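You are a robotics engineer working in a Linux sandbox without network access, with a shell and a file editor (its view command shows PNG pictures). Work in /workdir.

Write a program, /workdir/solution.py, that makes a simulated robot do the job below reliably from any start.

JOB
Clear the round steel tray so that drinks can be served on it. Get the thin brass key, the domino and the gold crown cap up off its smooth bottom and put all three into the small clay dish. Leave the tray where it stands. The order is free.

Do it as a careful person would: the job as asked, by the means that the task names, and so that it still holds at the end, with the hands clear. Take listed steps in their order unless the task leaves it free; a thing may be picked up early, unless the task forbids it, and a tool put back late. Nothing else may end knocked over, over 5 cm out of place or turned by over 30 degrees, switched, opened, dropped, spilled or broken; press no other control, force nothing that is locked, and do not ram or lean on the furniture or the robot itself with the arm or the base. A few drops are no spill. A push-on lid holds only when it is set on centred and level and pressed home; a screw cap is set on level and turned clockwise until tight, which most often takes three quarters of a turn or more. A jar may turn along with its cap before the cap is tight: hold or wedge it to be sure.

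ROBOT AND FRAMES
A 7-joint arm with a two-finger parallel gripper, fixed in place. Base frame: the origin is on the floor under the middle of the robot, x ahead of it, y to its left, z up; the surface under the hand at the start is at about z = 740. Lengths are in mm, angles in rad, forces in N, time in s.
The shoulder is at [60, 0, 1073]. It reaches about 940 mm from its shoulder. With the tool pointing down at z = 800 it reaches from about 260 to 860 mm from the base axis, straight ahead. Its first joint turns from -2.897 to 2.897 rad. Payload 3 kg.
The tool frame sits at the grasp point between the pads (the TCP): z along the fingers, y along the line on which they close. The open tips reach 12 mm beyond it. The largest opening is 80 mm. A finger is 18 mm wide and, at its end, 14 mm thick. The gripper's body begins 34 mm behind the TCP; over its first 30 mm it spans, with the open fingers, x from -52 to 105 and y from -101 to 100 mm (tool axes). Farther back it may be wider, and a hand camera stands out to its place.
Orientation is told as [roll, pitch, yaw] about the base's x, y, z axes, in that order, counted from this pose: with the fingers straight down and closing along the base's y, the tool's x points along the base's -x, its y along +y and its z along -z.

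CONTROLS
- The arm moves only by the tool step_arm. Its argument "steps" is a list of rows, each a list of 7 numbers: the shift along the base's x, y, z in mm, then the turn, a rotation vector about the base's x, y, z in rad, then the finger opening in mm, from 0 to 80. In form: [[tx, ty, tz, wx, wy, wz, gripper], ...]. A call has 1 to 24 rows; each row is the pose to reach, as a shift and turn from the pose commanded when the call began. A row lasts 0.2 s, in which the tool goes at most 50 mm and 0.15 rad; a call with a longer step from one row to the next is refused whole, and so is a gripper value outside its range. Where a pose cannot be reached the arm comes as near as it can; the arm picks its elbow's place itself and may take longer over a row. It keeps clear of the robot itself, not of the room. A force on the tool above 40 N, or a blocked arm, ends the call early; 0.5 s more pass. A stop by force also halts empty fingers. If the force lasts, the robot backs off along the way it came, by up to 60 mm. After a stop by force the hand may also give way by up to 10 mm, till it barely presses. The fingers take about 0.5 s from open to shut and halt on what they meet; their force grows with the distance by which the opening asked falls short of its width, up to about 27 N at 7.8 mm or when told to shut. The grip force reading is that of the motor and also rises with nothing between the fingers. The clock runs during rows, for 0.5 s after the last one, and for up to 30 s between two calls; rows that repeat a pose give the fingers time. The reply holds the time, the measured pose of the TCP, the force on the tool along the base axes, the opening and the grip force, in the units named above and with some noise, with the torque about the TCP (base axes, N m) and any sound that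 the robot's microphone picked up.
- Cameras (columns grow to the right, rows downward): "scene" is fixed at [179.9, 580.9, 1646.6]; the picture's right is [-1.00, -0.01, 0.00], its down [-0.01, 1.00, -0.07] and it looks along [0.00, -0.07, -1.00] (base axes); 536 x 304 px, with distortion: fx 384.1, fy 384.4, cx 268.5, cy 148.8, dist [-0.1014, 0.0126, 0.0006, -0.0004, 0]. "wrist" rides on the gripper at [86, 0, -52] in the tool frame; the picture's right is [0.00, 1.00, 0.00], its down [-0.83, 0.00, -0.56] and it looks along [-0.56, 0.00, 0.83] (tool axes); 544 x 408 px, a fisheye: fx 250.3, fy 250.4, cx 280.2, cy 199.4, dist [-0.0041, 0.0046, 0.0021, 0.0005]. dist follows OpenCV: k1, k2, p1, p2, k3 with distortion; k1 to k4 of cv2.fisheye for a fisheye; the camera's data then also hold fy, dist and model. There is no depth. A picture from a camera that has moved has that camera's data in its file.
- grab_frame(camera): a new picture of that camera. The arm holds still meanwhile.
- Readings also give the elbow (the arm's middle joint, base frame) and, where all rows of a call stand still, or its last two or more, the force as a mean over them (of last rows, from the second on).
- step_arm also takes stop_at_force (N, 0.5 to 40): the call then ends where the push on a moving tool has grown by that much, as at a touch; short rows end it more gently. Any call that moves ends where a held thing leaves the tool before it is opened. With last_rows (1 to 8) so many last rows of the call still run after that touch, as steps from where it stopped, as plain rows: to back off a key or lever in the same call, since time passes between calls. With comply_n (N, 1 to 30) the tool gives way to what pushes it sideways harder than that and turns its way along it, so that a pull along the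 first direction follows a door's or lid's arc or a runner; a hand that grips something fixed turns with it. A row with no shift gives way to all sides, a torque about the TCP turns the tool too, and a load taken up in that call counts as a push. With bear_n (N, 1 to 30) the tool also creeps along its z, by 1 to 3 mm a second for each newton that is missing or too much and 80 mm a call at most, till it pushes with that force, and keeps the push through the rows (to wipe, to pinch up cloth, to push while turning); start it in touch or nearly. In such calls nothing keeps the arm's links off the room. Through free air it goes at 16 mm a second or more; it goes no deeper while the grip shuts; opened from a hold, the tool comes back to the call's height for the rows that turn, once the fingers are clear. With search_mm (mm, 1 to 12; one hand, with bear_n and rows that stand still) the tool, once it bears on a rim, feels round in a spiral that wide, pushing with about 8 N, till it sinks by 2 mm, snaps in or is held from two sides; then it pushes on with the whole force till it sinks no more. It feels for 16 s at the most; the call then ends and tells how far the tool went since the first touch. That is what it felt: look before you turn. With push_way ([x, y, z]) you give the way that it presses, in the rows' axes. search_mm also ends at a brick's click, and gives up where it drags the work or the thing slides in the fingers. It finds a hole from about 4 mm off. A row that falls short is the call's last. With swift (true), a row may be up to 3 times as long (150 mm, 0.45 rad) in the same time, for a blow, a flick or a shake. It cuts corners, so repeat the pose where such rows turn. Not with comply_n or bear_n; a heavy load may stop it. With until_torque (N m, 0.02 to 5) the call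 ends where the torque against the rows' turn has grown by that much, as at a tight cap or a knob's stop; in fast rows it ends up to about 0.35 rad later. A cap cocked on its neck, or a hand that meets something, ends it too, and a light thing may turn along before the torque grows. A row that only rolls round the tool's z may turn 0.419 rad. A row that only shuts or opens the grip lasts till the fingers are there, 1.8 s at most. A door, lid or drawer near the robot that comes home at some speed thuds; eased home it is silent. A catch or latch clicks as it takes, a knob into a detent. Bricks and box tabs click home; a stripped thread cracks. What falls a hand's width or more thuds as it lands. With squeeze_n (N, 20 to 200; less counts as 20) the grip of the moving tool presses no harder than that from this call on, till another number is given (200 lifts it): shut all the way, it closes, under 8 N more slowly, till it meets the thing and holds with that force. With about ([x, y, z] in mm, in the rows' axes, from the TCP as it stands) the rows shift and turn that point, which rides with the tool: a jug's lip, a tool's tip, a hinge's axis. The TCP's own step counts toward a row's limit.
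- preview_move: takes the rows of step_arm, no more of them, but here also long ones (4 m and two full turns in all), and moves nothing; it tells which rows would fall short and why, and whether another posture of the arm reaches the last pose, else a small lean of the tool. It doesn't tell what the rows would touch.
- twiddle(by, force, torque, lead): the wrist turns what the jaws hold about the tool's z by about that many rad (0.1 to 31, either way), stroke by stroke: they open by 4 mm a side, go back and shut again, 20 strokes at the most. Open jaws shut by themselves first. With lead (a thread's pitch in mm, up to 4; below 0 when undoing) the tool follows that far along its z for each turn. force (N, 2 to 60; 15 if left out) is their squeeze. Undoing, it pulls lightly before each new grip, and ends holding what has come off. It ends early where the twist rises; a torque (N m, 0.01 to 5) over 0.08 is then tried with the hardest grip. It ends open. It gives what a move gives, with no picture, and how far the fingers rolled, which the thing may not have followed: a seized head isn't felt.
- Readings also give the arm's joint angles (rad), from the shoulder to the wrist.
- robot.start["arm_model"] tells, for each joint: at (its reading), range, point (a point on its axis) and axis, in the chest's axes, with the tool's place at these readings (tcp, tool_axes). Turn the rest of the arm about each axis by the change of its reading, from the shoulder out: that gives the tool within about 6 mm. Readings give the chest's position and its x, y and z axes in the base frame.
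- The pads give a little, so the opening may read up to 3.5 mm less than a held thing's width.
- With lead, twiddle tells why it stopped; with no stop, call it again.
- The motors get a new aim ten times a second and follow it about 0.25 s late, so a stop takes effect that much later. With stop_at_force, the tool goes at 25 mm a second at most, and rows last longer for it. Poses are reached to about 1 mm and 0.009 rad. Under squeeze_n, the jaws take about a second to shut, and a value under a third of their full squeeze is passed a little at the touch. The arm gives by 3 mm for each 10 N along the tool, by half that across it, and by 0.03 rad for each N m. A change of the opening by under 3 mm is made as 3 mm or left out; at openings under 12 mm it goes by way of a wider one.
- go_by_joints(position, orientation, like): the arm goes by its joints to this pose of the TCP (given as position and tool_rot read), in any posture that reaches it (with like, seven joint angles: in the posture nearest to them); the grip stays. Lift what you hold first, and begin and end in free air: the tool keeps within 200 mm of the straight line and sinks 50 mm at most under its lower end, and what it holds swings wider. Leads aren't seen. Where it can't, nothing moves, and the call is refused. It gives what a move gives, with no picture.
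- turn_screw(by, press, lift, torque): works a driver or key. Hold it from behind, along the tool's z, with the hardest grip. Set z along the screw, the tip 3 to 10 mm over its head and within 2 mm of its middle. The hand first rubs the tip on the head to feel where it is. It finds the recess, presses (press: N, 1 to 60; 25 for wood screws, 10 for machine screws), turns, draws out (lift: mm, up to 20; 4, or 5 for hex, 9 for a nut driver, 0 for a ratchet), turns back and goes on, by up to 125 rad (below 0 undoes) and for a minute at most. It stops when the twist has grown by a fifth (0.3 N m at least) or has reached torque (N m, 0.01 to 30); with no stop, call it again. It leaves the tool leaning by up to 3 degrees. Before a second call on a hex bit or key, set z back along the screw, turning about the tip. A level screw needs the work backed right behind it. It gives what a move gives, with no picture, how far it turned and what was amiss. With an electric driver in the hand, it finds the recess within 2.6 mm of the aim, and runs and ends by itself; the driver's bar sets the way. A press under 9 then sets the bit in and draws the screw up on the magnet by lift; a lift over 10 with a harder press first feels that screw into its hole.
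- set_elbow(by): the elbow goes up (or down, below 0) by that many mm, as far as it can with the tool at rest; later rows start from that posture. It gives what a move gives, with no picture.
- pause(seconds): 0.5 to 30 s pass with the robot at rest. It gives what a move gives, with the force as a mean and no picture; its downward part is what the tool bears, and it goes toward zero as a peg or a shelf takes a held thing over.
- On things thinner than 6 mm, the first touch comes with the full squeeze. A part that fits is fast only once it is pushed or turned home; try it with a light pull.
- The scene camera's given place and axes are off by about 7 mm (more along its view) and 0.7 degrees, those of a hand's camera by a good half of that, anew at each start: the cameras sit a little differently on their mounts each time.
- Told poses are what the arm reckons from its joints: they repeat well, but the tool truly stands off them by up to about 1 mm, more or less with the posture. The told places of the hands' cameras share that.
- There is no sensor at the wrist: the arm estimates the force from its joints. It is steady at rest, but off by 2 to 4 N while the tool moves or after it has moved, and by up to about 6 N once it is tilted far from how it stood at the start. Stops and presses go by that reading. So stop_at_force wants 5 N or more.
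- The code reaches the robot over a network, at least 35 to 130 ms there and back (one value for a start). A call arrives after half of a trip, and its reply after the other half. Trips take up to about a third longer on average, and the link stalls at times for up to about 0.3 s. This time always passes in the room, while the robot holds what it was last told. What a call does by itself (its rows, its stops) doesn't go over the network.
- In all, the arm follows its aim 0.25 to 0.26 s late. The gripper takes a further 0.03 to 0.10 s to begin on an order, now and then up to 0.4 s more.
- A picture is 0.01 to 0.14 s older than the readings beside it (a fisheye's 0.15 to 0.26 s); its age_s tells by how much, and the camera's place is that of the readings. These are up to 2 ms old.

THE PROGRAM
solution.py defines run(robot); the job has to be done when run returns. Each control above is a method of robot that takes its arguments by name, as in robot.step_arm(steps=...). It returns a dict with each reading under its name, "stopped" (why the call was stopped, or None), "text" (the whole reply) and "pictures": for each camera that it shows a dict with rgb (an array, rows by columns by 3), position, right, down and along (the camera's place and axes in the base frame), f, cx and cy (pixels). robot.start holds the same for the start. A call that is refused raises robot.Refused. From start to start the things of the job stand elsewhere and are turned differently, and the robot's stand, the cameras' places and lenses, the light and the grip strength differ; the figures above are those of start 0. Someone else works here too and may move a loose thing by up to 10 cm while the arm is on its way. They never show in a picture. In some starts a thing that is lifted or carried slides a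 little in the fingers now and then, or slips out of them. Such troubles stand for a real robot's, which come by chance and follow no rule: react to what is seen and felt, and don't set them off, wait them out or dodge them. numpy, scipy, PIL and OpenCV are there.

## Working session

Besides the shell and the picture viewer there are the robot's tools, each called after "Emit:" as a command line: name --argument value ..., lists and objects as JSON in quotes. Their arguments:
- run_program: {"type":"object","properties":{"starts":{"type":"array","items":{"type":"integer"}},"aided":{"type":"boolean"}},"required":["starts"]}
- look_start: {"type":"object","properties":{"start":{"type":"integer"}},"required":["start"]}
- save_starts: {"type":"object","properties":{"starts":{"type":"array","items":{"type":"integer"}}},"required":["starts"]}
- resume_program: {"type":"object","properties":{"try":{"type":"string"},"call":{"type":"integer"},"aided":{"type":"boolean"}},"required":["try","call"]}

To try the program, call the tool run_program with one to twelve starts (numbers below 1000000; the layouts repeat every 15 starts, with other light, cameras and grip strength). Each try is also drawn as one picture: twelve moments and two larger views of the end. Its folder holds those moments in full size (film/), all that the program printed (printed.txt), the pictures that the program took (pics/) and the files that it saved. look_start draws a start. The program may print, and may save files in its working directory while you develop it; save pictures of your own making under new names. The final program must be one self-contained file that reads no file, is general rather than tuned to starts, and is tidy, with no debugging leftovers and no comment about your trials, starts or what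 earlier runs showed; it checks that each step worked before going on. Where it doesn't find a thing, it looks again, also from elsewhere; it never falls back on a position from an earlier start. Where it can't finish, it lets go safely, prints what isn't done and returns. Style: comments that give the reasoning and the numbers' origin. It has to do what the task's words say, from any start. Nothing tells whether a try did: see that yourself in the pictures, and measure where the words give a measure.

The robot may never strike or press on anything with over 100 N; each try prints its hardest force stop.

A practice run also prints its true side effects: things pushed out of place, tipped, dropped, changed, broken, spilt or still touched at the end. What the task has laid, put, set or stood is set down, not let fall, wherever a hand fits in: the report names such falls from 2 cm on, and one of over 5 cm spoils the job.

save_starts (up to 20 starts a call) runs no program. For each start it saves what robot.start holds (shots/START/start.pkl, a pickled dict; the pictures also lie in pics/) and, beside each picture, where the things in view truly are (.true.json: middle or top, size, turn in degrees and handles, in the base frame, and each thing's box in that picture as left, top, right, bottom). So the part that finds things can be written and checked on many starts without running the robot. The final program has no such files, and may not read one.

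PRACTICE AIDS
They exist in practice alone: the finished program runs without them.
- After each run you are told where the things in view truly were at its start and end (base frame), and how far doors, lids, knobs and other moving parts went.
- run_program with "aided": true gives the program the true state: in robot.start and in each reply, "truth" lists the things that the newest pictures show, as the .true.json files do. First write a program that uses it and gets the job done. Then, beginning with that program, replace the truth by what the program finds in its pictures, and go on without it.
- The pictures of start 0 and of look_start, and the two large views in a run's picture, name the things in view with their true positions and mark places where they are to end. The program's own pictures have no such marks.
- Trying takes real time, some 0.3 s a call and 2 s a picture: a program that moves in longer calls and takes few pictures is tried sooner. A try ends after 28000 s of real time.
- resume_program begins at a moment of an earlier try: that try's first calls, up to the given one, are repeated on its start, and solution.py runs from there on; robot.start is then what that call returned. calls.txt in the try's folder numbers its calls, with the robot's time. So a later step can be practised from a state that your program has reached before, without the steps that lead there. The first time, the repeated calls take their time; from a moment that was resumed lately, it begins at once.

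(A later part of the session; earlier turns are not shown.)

View /workdir/m.png

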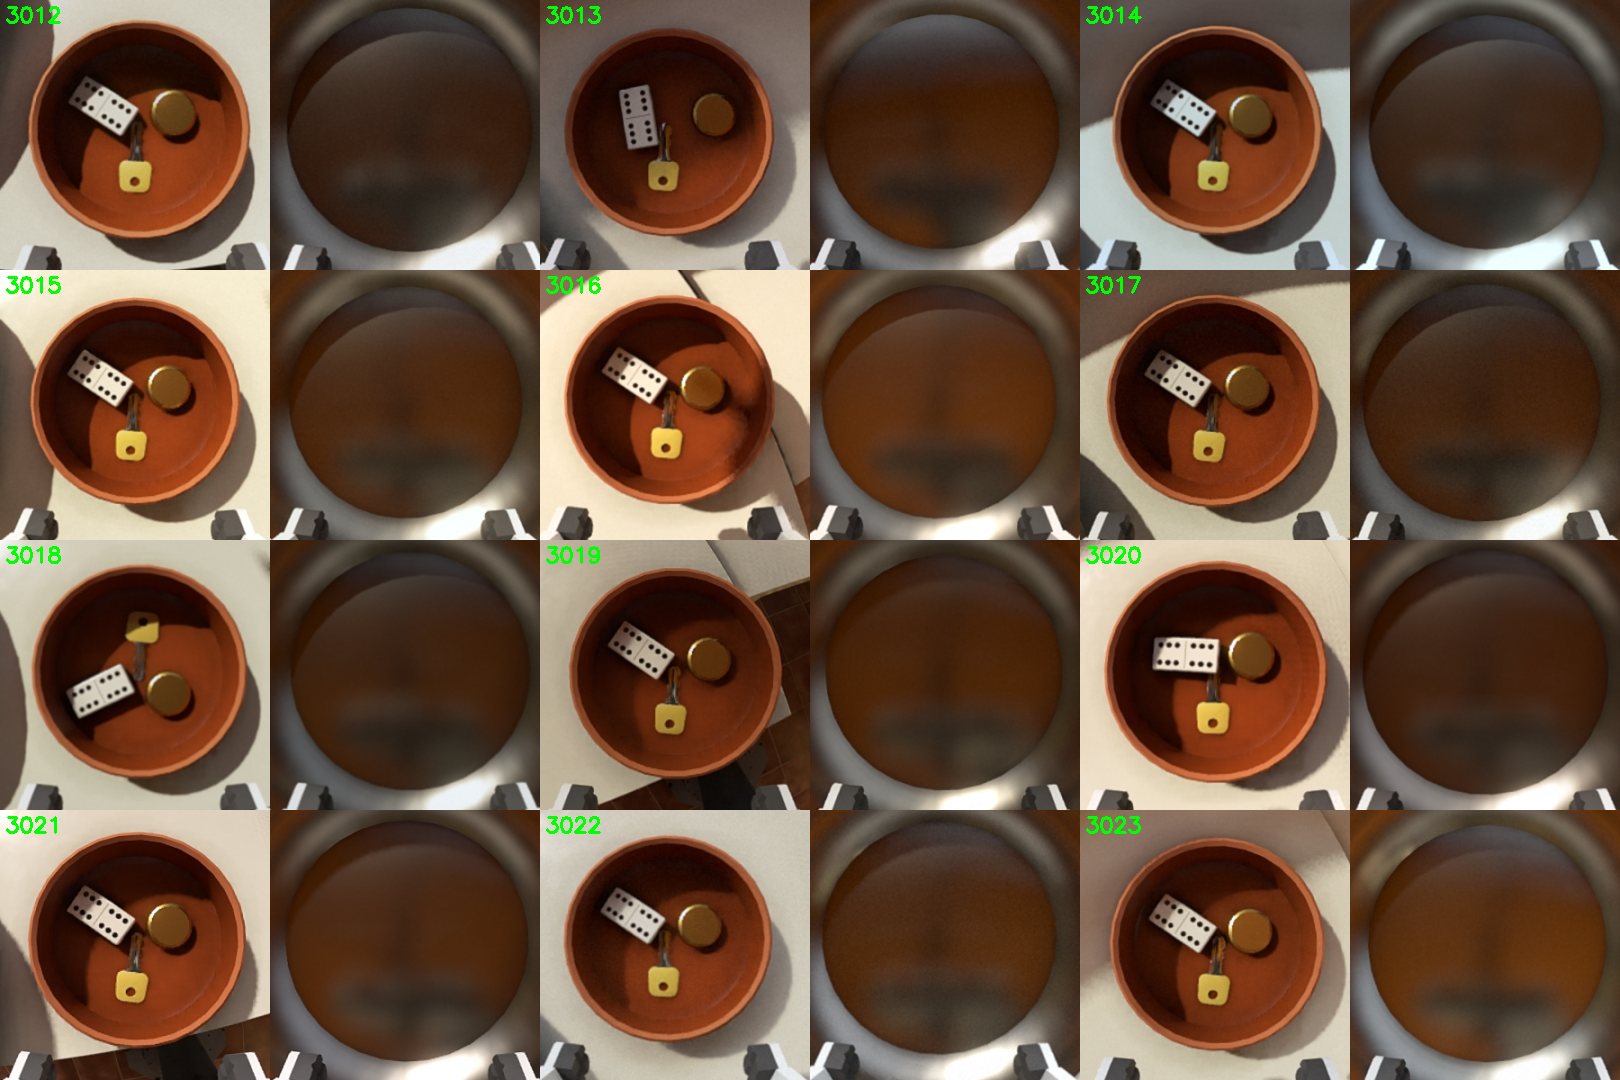

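```bash
cd /workdir && sed -n 420,967p solution.py
```

```text
        start = robot.start
        joints = np.array(start['arm_model']['point'])
        self.shoulder = joints[1] + start['chest position']
        self.length = np.linalg.norm(joints[3] - joints[1]) + np.linalg.norm(joints[5] - joints[3])
        self.opening = start['width']
        # With the hand down, the first and the last joint tell how often the yaw has gone round.
        self.pose = np.array([0, 0, 0, start['joint angles'][0] - start['joint angles'][6], 0])
        self.note(start)

    def note(self, reply):
        self.width, self.stopped = reply['width'], reply.get('stopped')
        # A pinch reads about 20 N and free fingers nothing, unless they are shut on each other.
        self.holding = reply['grip_force'] > 8 and self.width > 1.5
        self.axes = Rotation.from_euler('xyz', reply['tool_rot']).as_matrix() @ DOWN
        pitch, _, yaw = Rotation.from_matrix(self.axes @ DOWN).as_euler('yxz')
        yaw += 2 * np.pi * np.round((self.pose[3] - yaw) / (2 * np.pi))
        self.pose = np.array([*reply['position'], yaw, pitch])

    def bearing(self, point):
        return np.arctan2(point[1] - self.shoulder[1], point[0] - self.shoulder[0])

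    def spare_reach(self, pose):
        """How much farther the arm could stretch. By the arm's model, the wrist's middle
        lies 207 behind the TCP and 88 beside the tool's axis."""
        axis = tool_axes(pose)[:, 2]
        wrist = pose[:3] - 207 * axis - self.shoulder
        return self.length - np.hypot(wrist @ axis, np.linalg.norm(np.cross(wrist, axis)) - 88)

    def path(self, goal, step=40):
        """Poses up to the goal on an arc round the shoulder, in rows of a permitted length."""
        ends = np.array([self.pose, goal])
        change = goal - self.pose
        count = int(max(np.linalg.norm(change[:3]) / step, np.abs(change[3:]).sum() / 0.14)) + 1
        bearings = [self.bearing(end) for end in ends]
        radii = distance(ends, self.shoulder)
        count = max(count, int(abs(bearings[1] - bearings[0]) * radii.max() / 40) + 1)
        poses = np.linspace(*ends, count + 1)
        poses[:, :2] = self.shoulder[:2] + (np.linspace(*radii, count + 1)[:, None]
                                            * unit(np.linspace(*bearings, count + 1)))
        return poses[1:]

    def rows(self, poses):
        rows = []
        for pose in poses:
            turn = Rotation.from_matrix(tool_axes(pose) @ self.axes.T).as_rotvec()
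            if turn[2] * (pose[3] - self.pose[3]) < -1:     # over half a turn: keep its sense
                turn *= 1 - 2 * np.pi / np.linalg.norm(turn)
            rows.append(np.r_[pose[:3] - self.pose[:3], turn, np.clip(self.opening, 0, 80)].tolist())
        return rows

    def can_reach(self, goal, *further):
        """Ask the arm itself, which also knows its joints' ends."""
        way = self.path(goal)
        way = way[::-(len(way) // 16 + 1)][::-1]
        return 'would fall short' not in self.robot.preview_move(steps=self.rows([*way, *further]))

    def send(self, poses, **options):
        # The arm lags by 0.25 s and a picture by as much: two more rows let it settle.
        rows = self.rows(poses)
        self.note(self.robot.step_arm(steps=rows + rows[-1:] * 2, **options))

    def follow(self, poses):
        for first in range(0, len(poses), 18):
            part = poses[first:first + 18]
            self.send(part)
            if self.stopped:
                raise Trouble(self.stopped)
            miss = np.abs(self.pose - part[-1])
            if miss[:3].max() > 5 or miss[3:].max() > 0.05:
                raise Trouble('the arm fell short')

    def go(self, goal, step=40):
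        self.follow(self.path(goal, step))

    def rise(self, tips):
        """Straight up, till the fingertips are at least that high."""
        lowest = in_room(fingers(self.width), self.pose)[:, 2].min()
        if tips > lowest + 1:
            self.go(self.pose + up(tips - lowest), 15)

    def grip(self, opening):
        self.opening = opening
        self.send([self.pose])

    def touch(self, pose):
        """Sink till something bears the hand, 4 mm past the pose at most. Tells how far
        above the pose that was."""
        self.send(self.path(pose + up(14), 6)[-20:], stop_at_force=10)
        if not self.stopped:
            # 6 N is just over the error of the force; the rows are shortest where the touch is due.
            heights = (*range(12, 3, -2), *range(3, -5, -1))
            self.send([pose + up(height) for height in heights], stop_at_force=6)
        return self.pose[2] - pose[2]


# ---------------------------------------------------------------- the job

class Job:
    def __init__(self, robot):
        self.robot, self.arm = robot, Arm(robot)
        self.error = np.zeros(6)    # of the wrist camera's mount
        self.tray = self.dish = None
        self.lying = {}             # things last seen outside the dish
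        self.placed = {}            # things last seen, or set down, in the dish
        self.confirmed = set()      # those of them that the last look at the dish showed
        self.tried = []             # sightings that the hand has gone for
        self.clues = {}             # where each thing was last seen, or slipped out
        self.lost = set()           # things that a whole search did not find

    # ---- looking

    def picture(self, camera='wrist'):
        data = self.robot.grab_frame(camera=camera)['pictures'][camera]
        if camera == 'scene':
            return Picture(data)
        return Picture(data, hand_in_view(self.arm.pose, self.arm.width), self.error)

    def view(self, xy, height=170, turn=150, pitch=22):
        """A picture with the wrist camera over xy, or as near to that as the arm gets.

        The camera looks 34 degrees off the fingers, so 22 degrees of pitch give a view from
        nearly straight above; from 170 mm it takes in the tray's whole bottom.
        """
        arm = self.arm
        arm.opening = 80            # the fingers hide the least when wide open
        for less_turn, share in product((0, 30, 60), (1, 0.4)):
            yaw = arm.bearing(xy) + np.radians(turn - less_turn)
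            pose = resting_pose(CAMERA, CAMERA, xy, TABLE + height, yaw, np.radians(pitch * share))
            while arm.spare_reach(pose) < SPARE_REACH + 5 and distance(pose, arm.shoulder) > 400:
                pose[:2] -= 5 * unit(arm.bearing(pose))
            if arm.can_reach(pose):
                with suppress(Trouble):
                    arm.go(pose)
                    return self.picture()
        raise Trouble('no pose gives that view')

    def wide_pictures(self):
        """The scene as it is, then both cameras with the arm in one place after another."""
        scene = self.picture('scene')
        yield scene
        for swing in (0, 0.6, -0.6, 1.2, -1.2):
            spot = self.arm.shoulder[:2] + 560 * unit(self.arm.bearing(scene.aim()) + swing)
            with suppress(Trouble):
                yield self.view(spot, 380, 100)
                yield self.picture('scene')

    def guesses(self, shape, last_seen):
        """Places where the tray or the dish may stand, the likeliest first."""
        if last_seen is not None:
            yield last_seen
        for picture in self.wide_pictures():
            # A wide picture is of use about as far out as the camera is high.
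            found = match(picture, shape, picture.aim(), 0.8 * (picture.position[2] - TABLE), TABLE)
            if found.score > SURE:
                yield found.xy

    def calibrate(self):
        """Views that differ in height, yaw, pitch and place tell the mount's errors apart."""
        for guess in self.guesses(TRAY, None):
            aside = guess + 70 * unit(self.arm.bearing(guess) - np.pi / 2)
            try:
                pictures = [self.view(aside, 300, 60, 20), self.view(guess, 185, 70, 12), self.view(guess)]
                self.error = mount_error(pictures, guess)
            except Trouble as trouble:
                print(f'Looking for the tray again: {trouble}.')
                continue
            self.tray = guess
            return
        raise Trouble('the tray was not found')

    def view_vessel(self, shape, last_seen, turn):
        """The place of the tray or the dish, and a picture from over its middle."""
        for xy in self.guesses(shape, last_seen):
            for _ in range(2):
                picture = self.view(xy, turn=turn)
                found = match(picture, shape, xy, 130, TABLE)     # it may be moved by 100
                if found.score < FAINT:
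                    break
                if found.score > SURE and distance(found.xy, xy) < 30:
                    return found.xy, picture
                xy = found.xy
        raise Trouble(f'the {shape.name} was not found')

    def support(self, xy):
        """The height at which a thing lies with its middle at xy."""
        out = distance(xy, self.tray)
        return np.select([out < 105, out < 149, distance(xy, self.dish) < 64],
                         [TRAY_FLOOR, TABLE + np.interp(out, *TRAY_WALL), DISH_FLOOR], TABLE)

    def find(self, picture, name, middle, radius, level=TRAY_FLOOR):
        """The best sighting of a thing around `middle`, on supports near that level."""
        def allowed(xy):
            return np.abs(self.support(xy) - level) < 10

        rough = best_of(match(picture, shape, middle, radius, level, allowed) for shape in THINGS[name])
        if rough.score <= 0:
            return rough
        z = float(self.support(rough.xy))
        found = best_of(match(picture, shape, rough.xy, 8, z) for shape in THINGS[name])
        # A part of one thing may pass for another; the place goes to the one that fits best.
        rivals = (match(picture, shape, found.xy, 30, z)
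                  for other, shapes in THINGS.items() if other != name for shape in shapes)
        if any(rival.score > found.score and rival.gap(np.array([[*found.xy, z]])) < 2 for rival in rivals):
            return replace(found, score=0)
        return found

    def missing(self):
        return [name for name in THINGS if name not in self.confirmed]

    def record(self, thing):
        name = thing.shape.name
        self.clues[name] = thing.xy
        if distance(thing.xy, self.dish) < 60:
            self.placed[name] = thing
            self.confirmed.add(name)
            self.lying.pop(name, None)
        else:
            self.lying[name] = thing
            self.confirmed.discard(name)
            self.placed.pop(name, None)

    def inspect_dish(self, sought=()):
        """Look for what should be in the dish; from other sides too, if glare or shade hides it."""
        expected, self.confirmed = {*self.placed, *sought}, set()
        for turn in (150, 90, 30):
            self.dish, picture = self.view_vessel(DISH, self.dish, turn)
            for name in expected - self.confirmed:
                thing = self.find(picture, name, self.dish, 52)
                if thing.score > SURE:
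                    self.record(thing)
                elif name in self.placed:
                    # Where it was put, a part of the outline will do: another may lie on it.
                    put = self.placed[name]
                    if match(picture, put.shape, put.xy, 6, put.z).score > FAINT:
                        self.confirmed.add(name)
            if self.confirmed >= expected:
                return

    def inspect_tray(self):
        """Look for every thing, even those thought to be in the dish: the tray must end bare."""
        self.lying = {}
        self.tray, picture = self.view_vessel(TRAY, self.tray, 150)
        for name in THINGS:
            thing = self.find(picture, name, self.tray, 100)
            if thing.score > SURE:
                self.record(thing)

    def search(self, name):
        """Look for a thing that is not on the tray's bottom: where it last was, in the dish,
        then over the tray and the table around. Tells whether it was found."""
        if name in self.clues and self.search_at(name, self.clues[name], 200, 150):
            return True
        self.inspect_dish([name])
        if name in self.confirmed:
            return True
        between = (self.tray + self.dish) / 2
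        ring = between + 280 * unit(self.arm.bearing(between) + np.arange(6) * np.pi / 3)
        # Nearer than 350 to the shoulder, the hand would be over the robot's own stand.
        spots = [self.tray, between, self.dish, *ring[distance(ring, self.arm.shoulder) > 350]]
        return any(self.search_at(name, spot, 250, 100) for spot in spots)

    def search_at(self, name, spot, height, turn):
        """A glimpse counts only if a close view shows the thing at the same place."""
        with suppress(Trouble):
            picture = self.view(spot, height, turn)
            glimpses = [self.find(picture, name, spot, 0.8 * height, level) for level in (TABLE, FLANGE)]
            for glimpse in sorted(glimpses, key=lambda glimpse: -glimpse.score):
                if glimpse.score > FAINT and distance(glimpse.xy, self.arm.shoulder) > 300:
                    thing = self.find(self.view(glimpse.xy, turn=130), name, glimpse.xy, 10, glimpse.z)
                    if thing.score > SURE:
                        self.record(thing)
                        return True
        return False

    def still_there(self, thing):
        """Whether a last look, from just above, shows the thing where it was seen."""
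        seen = match(self.picture(), thing.shape, thing.xy, 10, thing.z)
        period = np.radians(thing.shape.period or 360)
        twist = abs((seen.yaw - thing.yaw + period / 2) % period - period / 2)
        # This view is aslant, so it is less exact lengthwise, where the pads forgive more too.
        along, across = np.abs(turned(seen.xy - thing.xy, -self.arm.pose[3]))
        return seen.score > FAINT and along < 7 and across < 3.5 and twist < 0.25

    def dish_still_there(self):
        """From so low, glare may hide its colour and the rim's edges, 5 apart, may be mixed up."""
        seen = match(self.picture(), replace(DISH, colour=None), self.dish, 130, TABLE)
        return distance(seen.xy, self.dish) < 8

    # ---- planning

    def room(self, points, thing):
        """The least distance from the points to the walls and to the other things."""
        others = [other.gap(points) for name, other in self.lying.items() if name != thing.shape.name]
        return min(wall_gap(points, self.tray, TRAY_WALL), wall_gap(points, self.dish, DISH_WALL), *others)

    def grasps(self, thing, margin=0):
        """Upright grasps as (cost, pose, opening, width), the best first.

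        A leaning hand would miss the key's thin edge and squeeze the cap's sloping skirt out.
        """
        bearing = self.arm.bearing(thing.xy)
        found = []
        for (grip_yaw, width), play in product(thing.shape.grips, (14, 9)):
            turn = (thing.yaw + grip_yaw - bearing - TURNS[-1]) % (2 * np.pi) + TURNS[-1]
            pose = resting_pose(TIPS, TIPS, thing.xy, thing.z, bearing + turn, 0)
            if turn > TURNS[0] + 0.2 or self.arm.spare_reach(pose) < SPARE_REACH + margin:
                continue
            finger_gap = self.room(in_room(fingers(width + play), pose), thing)
            body_gap = self.room(in_room(BODY, pose), thing)
            if finger_gap >= LEAST_GAP + margin and body_gap >= LEAST_GAP:
                # Room comes first, then play round the thing, a good view and the narrow way.
                cost = (3 * max(0, 6 - finger_gap) + 3 * max(0, 4 - body_gap) - 0.5 * play
                        + 1.5 * abs(turn - BEST_TURN) + 0.2 * width)
                found.append((cost, pose, width + play, width))
        return sorted(found, key=lambda grasp: grasp[0])

    def drag_shifts(self, thing):
        """Free, straight shifts to where the thing can be grasped, the shortest first."""
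        if thing.z > DISH_FLOOR:
            # From the brim it only has to pass the inner edge; then it slides down itself.
            yield (self.tray - thing.xy) * (1 - 100 / distance(thing.xy, self.tray))
            return
        least = min(self.room(thing.footprint(), thing), 3) - 0.5
        # The table's edge is on the robot's side, so on the table the far side is preferred.
        outward = 40 if thing.z == TABLE else 0
        bearing = self.arm.bearing(thing.xy)
        for length, heading in sorted(product(range(15, 136, 10), np.arange(24) * np.pi / 12),
                                      key=lambda shift: shift[0] - outward * np.cos(shift[1] - bearing)):
            way = [replace(thing, xy=thing.xy + part * unit(heading))
                   for part in np.linspace(length, 0, length // 10 + 1, endpoint=False)]
            # It lags behind the finger by about 3 mm, hence that much more and a margin.
            if (all(self.support(on.xy) == thing.z and self.room(on.footprint(), thing) >= least
                    for on in way) and self.grasps(way[0], margin=6)):
                yield (length + 3) * unit(heading)

    def drags(self, thing, shift):
        """Poses with the shut fingertips on the thing, as (cost, pose), the best first."""
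        found = []
        for turn, pitch, back in product(TURNS, np.radians([0, 10, 20, 28, 36, 44]), (0, 5)):
            # Leaning, the hand reaches farther and touches with its tips' rear edge.
            edge = TIPS - [(9 if pitch else 0) - back, 0, 0]
            pose = resting_pose(fingers(0), edge, thing.xy, thing.z + thing.shape.height,
                                self.arm.bearing(thing.xy) + turn, pitch)
            way = [pose + [*(part * shift), 0, 0, 0] for part in (0, 0.5, 1)]
            reach = min(self.arm.spare_reach(on) for on in way)
            if reach < SPARE_REACH / 2:
                continue
            hand = np.vstack([BODY, fingers(0)])
            gap = min(self.room(in_room(hand, on), thing) for on in way[:1 if thing.z > DISH_FLOOR else 3])
            if gap > 0.5:
                found.append((3 * max(0, 6 - gap) + 0.5 * max(0, SPARE_REACH - reach) + 5 * pitch
                              + abs(turn - BEST_TURN) + 0.5 * back, pose))
        return sorted(found, key=lambda drag: drag[0])

    def places(self, thing, grasp, opening):
        """Where to set the held thing down in the dish, as (cost, pose, thing), the best first.

        Three things fit side by side, with room for the fingers, if they lie well out
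        like spokes, 120 degrees apart.
        """
        held = (thing.footprint() - grasp[:3]) @ tool_axes(grasp)
        low_parts = np.vstack([held, fingers(opening)])
        spokes = [other.xy - self.dish for other in self.placed.values()]
        found = []
        for turn, along, across in product(TURNS, range(-36, 37, 3), (0, -10, 10, -20, 20)):
            yaw = self.arm.bearing(self.dish) + turn
            spoke = turned(np.array([along, across]), yaw)
            poses = (resting_pose(low_parts, TIPS, self.dish + spoke, DISH_FLOOR, yaw, pitch)
                     for pitch in np.radians([0, 8, 16, 24, 32]))
            pose = next((pose for pose in poses if self.arm.spare_reach(pose) >= SPARE_REACH), None)
            if pose is None:
                continue
            points = in_room(low_parts, pose)
            wall = wall_gap(points, self.dish, DISH_WALL)
            if wall < LEAST_GAP or self.room(in_room(BODY, pose), thing) < LEAST_GAP:
                continue
            laid = replace(thing, xy=self.dish + spoke, z=DISH_FLOOR, yaw=thing.yaw + yaw - grasp[3])
            beside = min([other.gap(points) for other in self.placed.values()], default=4)
            # The cosine of 120 degrees is -0.5.
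            uneven = sum(abs(0.5 + spoke @ other / (np.hypot(*spoke) * np.hypot(*other) + 1))
                         for other in spokes)
            cost = (3 * max(0, 4 - wall) + 2 * max(0, 4 - beside) + 12 * uneven - 0.5 * np.hypot(*spoke)
                    + 0.1 * abs(across) + 15 * pose[4] + abs(turn - BEST_TURN))
            found.append((cost, pose, laid))
        return sorted(found, key=lambda place: place[0])

    # ---- handling

    def hover(self, plans, thing, last_look):
        """Go 55 mm over the first plan that is in reach, which clears every rim."""
        for plan in plans[:12]:
            pose = plan[1]
            if self.arm.can_reach(pose + up(55), pose):
                self.arm.go(pose + up(55))
                if last_look and not self.still_there(thing):
                    raise Trouble(f'the {thing.shape.name} is not where it was seen')
                return plan
        raise Trouble(f'the {thing.shape.name} is out of reach')

    def drag(self, thing, last_look):
        """Draw the thing to a better place: it sticks to the pads more than to what it lies on."""
        arm = self.arm
        for shift in self.drag_shifts(thing):
            plans = self.drags(thing, shift)
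            if plans:
                break
        else:
            raise Trouble(f'there is no way to get at the {thing.shape.name}')
        _, pose = self.hover(plans, thing, last_look)
        arm.grip(0)
        if not -1.8 < arm.touch(pose) < 12:      # higher if it leans on a wall
            raise Trouble(f'the fingertips did not meet the {thing.shape.name}')
        # 3 mm into the arm's give press with 10 N at most. The brim falls by 0.3 a millimetre;
        # sinking less than that, the fingertips never get down to it.
        sink = 0.2 * np.hypot(*shift) if thing.z > DISH_FLOOR else 0
        start, end = arm.pose + up(-3), arm.pose + [*shift, -3 - sink, 0, 0]
        way = np.linspace(start, end, min(int(np.hypot(*shift) / 5), 18) + 2)
        arm.send([*way, end, end + up(10)])     # the next look tells how far it came
        self.clues[thing.shape.name] = thing.xy + shift
        arm.rise(OVER_TRAY)

    def check_hold(self, name, width):
        """The fingers must press on something, and on nothing much wider than the thing."""
        if not self.arm.holding or self.arm.width > width + 2:
            raise Trouble(f'the {name} is not held (opening {self.arm.width:.1f} mm)')

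    def carry(self, pose):
        """Take the held thing over its place, as low as the rims allow."""
        way = self.arm.path(pose, 25)
        # 195 mm from the tray's middle, the key's tip too has left the tray's rim.
        tips = np.interp(distance(way, self.tray), [195, 225], [OVER_TRAY, OVER_DISH])
        way[:, 2] = tips + np.linspace(TIPS[2], pose[2] - DISH_FLOOR, len(way) + 1)[1:]
        self.arm.follow(way)

    def bring_over_dish(self, thing, grasp, width, last_look):
        """Carry the thing over the first free place in the dish that is in reach."""
        for _, pose, laid in self.places(thing, grasp, width + LET_GO)[:12]:
            if self.arm.can_reach(pose + up(45), pose):
                self.carry(pose)
                self.check_hold(thing.shape.name, width)
                if last_look and not self.dish_still_there():
                    raise Trouble('the dish is not where it was seen')
                return pose, laid
        raise Trouble('no place in the dish is in reach')

    def release(self, width):
        """Ease off first, or the opening pads would drag the dish or the tray along."""
        self.arm.go(self.arm.pose + up(1))
        self.arm.grip(width + LET_GO)

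    def transfer(self, thing, plans, last_look):
        """Pinch the thing up and set it down in the dish."""
        arm, name = self.arm, thing.shape.name
        _, grasp, opening, width = self.hover(plans, thing, last_look)
        arm.grip(opening)
        if abs(arm.touch(grasp)) > 2:           # the key is only 2.4 thick
            raise Trouble(f'the fingers did not get down beside the {name}')
        arm.grip(width - PINCH)
        try:
            self.check_hold(name, width)
        except Trouble:
            arm.grip(opening)
            raise
        try:
            arm.rise(OVER_TRAY)
            self.check_hold(name, width)
            place, laid = self.bring_over_dish(thing, grasp, width, last_look)
            if arm.touch(place) > 12:           # more than on top of another thing
                raise Trouble(f'the {name} did not get down into the dish')
            self.check_hold(name, width)
        except Trouble:
            self.give_up_hold(name, grasp)
            raise
        self.release(width)
        self.placed[name], self.clues[name] = laid, laid.xy
        arm.rise(OVER_TRAY)

    def give_up_hold(self, name, grasp):
        """Put back what the fingers still hold, or else note where it was lost."""
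        arm = self.arm
        arm.grip(arm.opening)
        if arm.holding:
            arm.rise(OVER_TRAY)
            arm.go(np.r_[grasp[:2], OVER_TRAY + TIPS[2], grasp[3:]], 25)
            arm.touch(grasp)
            self.release(arm.width)
        else:
            self.clues[name] = arm.pose[:2]

    def fetch_one(self):
        """Move a thing into the dish, or toward being grasped.

        The key goes first, as it is the hardest to fit in later; then what can be grasped as
        it lies, which makes room for drawing the rest clear. What has failed waits its turn.
        """
        choices = [(self.failures(thing), name != 'key', self.grasps(thing), thing)
                   for name, thing in sorted(self.lying.items())]
        failures, _, plans, thing = min(choices, key=lambda choice: (*choice[:2], not choice[2]))
        # Seen in the same place after a failed try, it needs no last look from a worse angle.
        last_look = not failures
        self.tried.append(thing)
        if plans and failures < 2:
            self.transfer(thing, plans, last_look)
        else:
            self.drag(thing, last_look)

    def failures(self, thing):
        """How often the hand has gone for the thing at the place where it still lies."""
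        return sum(old.shape.name == thing.shape.name and distance(old.xy, thing.xy) < 4
                   for old in self.tried)

    def clear_tray(self):
        self.calibrate()
        for _ in range(16):         # three rounds do it; the rest are for drags and slips
            self.inspect_dish()
            self.inspect_tray()
            for name in THINGS:
                if name not in {*self.confirmed, *self.lying, *self.lost} and not self.search(name):
                    self.lost.add(name)
            if not self.lying:
                return
            try:
                self.fetch_one()
            except Trouble as trouble:
                print(f'Looking again: {trouble}.')
                self.withdraw(OVER_TRAY)
        raise Trouble('too many tries')

    def withdraw(self, tips=TABLE + 150):
        """Set down what the fingers may still hold, and rise clear of everything."""
        arm = self.arm
        if arm.holding:
            arm.touch(np.r_[arm.pose[:2], self.support(arm.pose[:2]) + TIPS[2], arm.pose[3:]])
            self.release(arm.width)
        arm.rise(tips)


def run(robot):
    job = Job(robot)
    for step in (job.clear_tray, job.withdraw):
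        try:
            step()
        except (Trouble, robot.Refused) as trouble:
            print(f'Stopped: {trouble}.')
    if job.missing():
        print('Not done, as not seen in the dish:', ', '.join(job.missing()) + '.')
    else:
        print('Done: the key, the domino and the crown cap lie in the dish.')
```

```bash
cd /workdir && for d in runs/024_start30*; do echo "== $d"; cat $d/printed.txt; done; ls runs/024_start3020 runs/024_start3020/pics runs/024_start3020/film; cat dev/ends.py
```

```text
== runs/024_start3012
Done: the key, the domino and the crown cap lie in the dish.
== runs/024_start3013
Looking again: the fingertips did not meet the crown cap.
Done: the key, the domino and the crown cap lie in the dish.
== runs/024_start3014
Done: the key, the domino and the crown cap lie in the dish.
== runs/024_start3015
Done: the key, the domino and the crown cap lie in the dish.
== runs/024_start3016
Done: the key, the domino and the crown cap lie in the dish.
== runs/024_start3017
Done: the key, the domino and the crown cap lie in the dish.
== runs/024_start3018
Looking again: the key is not where it was seen.
Done: the key, the domino and the crown cap lie in the dish.
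== runs/024_start3019
Done: the key, the domino and the crown cap lie in the dish.
== runs/024_start3020
Looking again: the key is not held (opening 19.7 mm).
Done: the key, the domino and the crown cap lie in the dish.
== runs/024_start3021
Looking again: the fingers did not get down beside the key.
Done: the key, the domino and the crown cap lie in the dish.
== runs/024_start3022
Done: the key, the domino and the crown cap lie in the dish.
== runs/024_start3023
Looking again: the key is not held (opening 19.4 mm).
Done: the key, the domino and the crown cap lie in the dish.
runs/024_start3020:
calls.txt
film
film.png
pics
printed.txt
solution.py

runs/024_start3020/film:
00_0s.png
01_6s.png
02_20s.png
03_34s.png
04_48s.png
05_67s.png
06_77s.png
07_97s.png
08_109s.png
09_123s.png
10_150s.png
11_166s.png

runs/024_start3020/pics:
000_scene.json
000_scene.png
000_wrist.json
000_wrist.png
001_scene.json
001_scene.png
006_wrist.json
006_wrist.png
009_wrist.json
009_wrist.png
013_wrist.json
013_wrist.png
014_scene.json
014_scene.png
017_wrist.json
017_wrist.png
021_wrist.json
021_wrist.png
025_wrist.json
025_wrist.png
036_wrist.json
036_wrist.png
039_wrist.json
039_wrist.png
043_wrist.json
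043_wrist.png
053_wrist.json
053_wrist.png
063_wrist.json
063_wrist.png
067_wrist.json
067_wrist.png
071_wrist.json
071_wrist.png
081_wrist.json
081_wrist.png
091_wrist.json
091_wrist.png
095_wrist.json
095_wrist.png
099_wrist.json
099_wrist.png
109_wrist.json
109_wrist.png
118_wrist.json
118_wrist.png
122_wrist.json
122_wrist.png
import sys,glob,json,cv2,numpy as np
ims=[]
for run in sys.argv[1:]:
    fs=sorted(glob.glob(run+'/pics/*_wrist.png'))[-2:]
    pair=[cv2.imread(f)[0:300,130:430] for f in fs]; im=cv2.resize(np.hstack(pair),(540,270),interpolation=cv2.INTER_AREA)
    cv2.putText(im,run.split('start')[-1],(5,22),0,0.7,(0,255,0),2); ims.append(im)
while len(ims)%3: ims.append(ims[0]*0)
cv2.imwrite('m.png',np.vstack([np.hstack(ims[i:i+3]) for i in range(0,len(ims),3)]))
```

```bash
cd /workdir && for s in 3013 3018 3020 3021 3023; do echo "== $s"; cut -c1-170 runs/024_start$s/calls.txt | sed -n 15,62p | head -0; ls runs/024_start$s/pics | grep wrist.png | tr '\n' ' '; echo; done; cut -c1-200 runs/024_start3020/calls.txt | sed -n 1,60p
cat > /tmp/retry.py <<'E'
import sys,glob,cv2,numpy as np
rows=[]
for s in sys.argv[1:]:
    fs=sorted(glob.glob(f'runs/024_start{s}/pics/*_wrist.png'))[5:13]
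    ims=[]
    for f in fs:
        im=cv2.imread(f)[0:340,110:450]; im=cv2.resize(im,(240,240),interpolation=cv2.INTER_AREA)
        cv2.putText(im,s+' '+f.split('/')[-1][:3],(5,18),0,0.55,(0,255,0),2); ims.append(im)
    rows.append(np.hstack(ims))
cv2.imwrite('retries.png',np.vstack(rows))
E
python3 /tmp/retry.py 3013 3018 3020 3021 3023
```

```text
== 3013
000_wrist.png 006_wrist.png 009_wrist.png 013_wrist.png 017_wrist.png 021_wrist.png 025_wrist.png 035_wrist.png 045_wrist.png 048_wrist.png 052_wrist.png 061_wrist.png 065_wrist.png 069_wrist.png 079_wrist.png 089_wrist.png 092_wrist.png 096_wrist.png 106_wrist.png 109_wrist.png 113_wrist.png 122_wrist.png 131_wrist.png 135_wrist.png 
== 3018
000_wrist.png 006_wrist.png 009_wrist.png 013_wrist.png 017_wrist.png 021_wrist.png 025_wrist.png 028_wrist.png 032_wrist.png 037_wrist.png 047_wrist.png 057_wrist.png 061_wrist.png 065_wrist.png 076_wrist.png 087_wrist.png 090_wrist.png 095_wrist.png 105_wrist.png 114_wrist.png 118_wrist.png 
== 3020
000_wrist.png 006_wrist.png 009_wrist.png 013_wrist.png 017_wrist.png 021_wrist.png 025_wrist.png 036_wrist.png 039_wrist.png 043_wrist.png 053_wrist.png 063_wrist.png 067_wrist.png 071_wrist.png 081_wrist.png 091_wrist.png 095_wrist.png 099_wrist.png 109_wrist.png 118_wrist.png 122_wrist.png 
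== 3021
000_wrist.png 006_wrist.png 009_wrist.png 013_wrist.png 017_wrist.png 020_wrist.png 024_wrist.png 033_wrist.png 036_wrist.png 040_wrist.png 050_wrist.png 060_wrist.png 064_wrist.png 068_wrist.png 078_wrist.png 088_wrist.png 091_wrist.png 095_wrist.png 105_wrist.png 116_wrist.png 119_wrist.png 
== 3023
000_wrist.png 006_wrist.png 009_wrist.png 013_wrist.png 017_wrist.png 021_wrist.png 024_wrist.png 028_wrist.png 040_wrist.png 043_wrist.png 047_wrist.png 058_wrist.png 061_wrist.png 065_wrist.png 076_wrist.png 086_wrist.png 089_wrist.png 093_wrist.png 104_wrist.png 113_wrist.png 117_wrist.png 121_wrist.png 131_wrist.png 142_wrist.png 145_wrist.png 
1 0.0 s grab_frame
2 0.5 s preview_move
3 5.0 s step_arm
4 6.4 s step_arm
5 6.5 s grab_frame
6 6.5 s preview_move
7 8.3 s step_arm
8 8.3 s grab_frame
9 8.4 s preview_move
10 11.8 s step_arm
11 11.8 s grab_frame
12 13.7 s grab_frame
13 13.9 s preview_move
14 16.6 s step_arm
15 16.7 s grab_frame
16 16.9 s preview_move
17 19.6 s step_arm
18 19.7 s grab_frame
19 24.5 s preview_move
20 26.3 s step_arm
21 26.4 s grab_frame
22 27.8 s step_arm
23 30.5 s step_arm
24 33.6 s step_arm
25 34.8 s step_arm
26 35.9 s step_arm
27 37.7 s step_arm
28 37.7 s preview_move
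29 40.3 s step_arm
30 40.3 s grab_frame
31 40.5 s preview_move
32 43.2 s step_arm
33 43.3 s grab_frame
34 48.0 s preview_move
35 50.2 s step_arm
36 50.2 s grab_frame
37 51.7 s step_arm
38 54.3 s step_arm
39 57.2 s step_arm
40 58.4 s step_arm
41 60.1 s step_arm
42 60.6 s preview_move
43 64.5 s step_arm
44 64.6 s grab_frame
45 66.8 s step_arm
46 70.0 s step_arm
47 71.2 s step_arm
48 72.4 s step_arm
49 74.1 s step_arm
50 74.2 s preview_move
51 76.0 s step_arm
52 76.0 s grab_frame
53 77.4 s preview_move
54 80.2 s step_arm
55 80.2 s grab_frame
56 85.1 s preview_move
57 86.8 s step_arm
58 86.9 s grab_frame
59 88.1 s step_arm
60 90.7 s step_arm
```

View /workdir/retries.png

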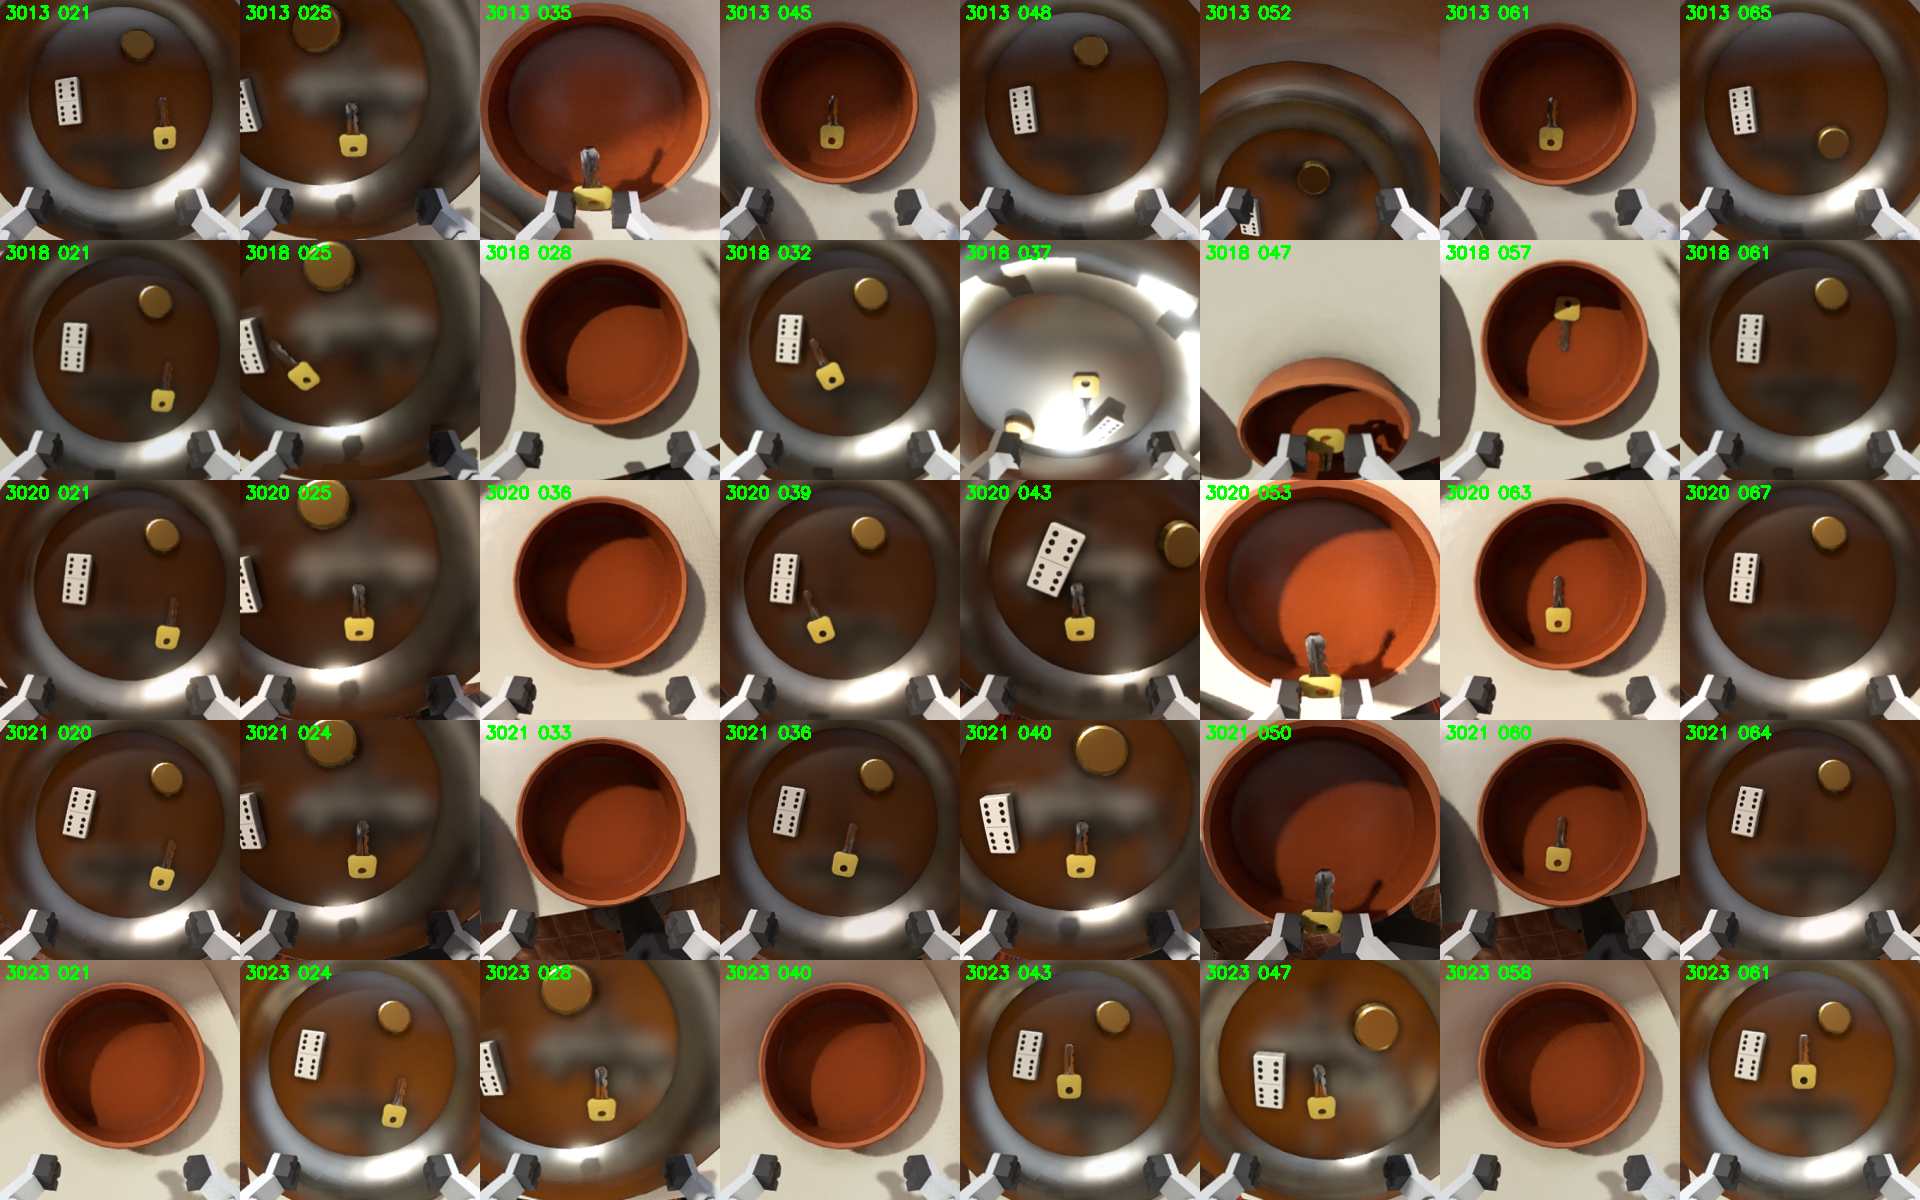

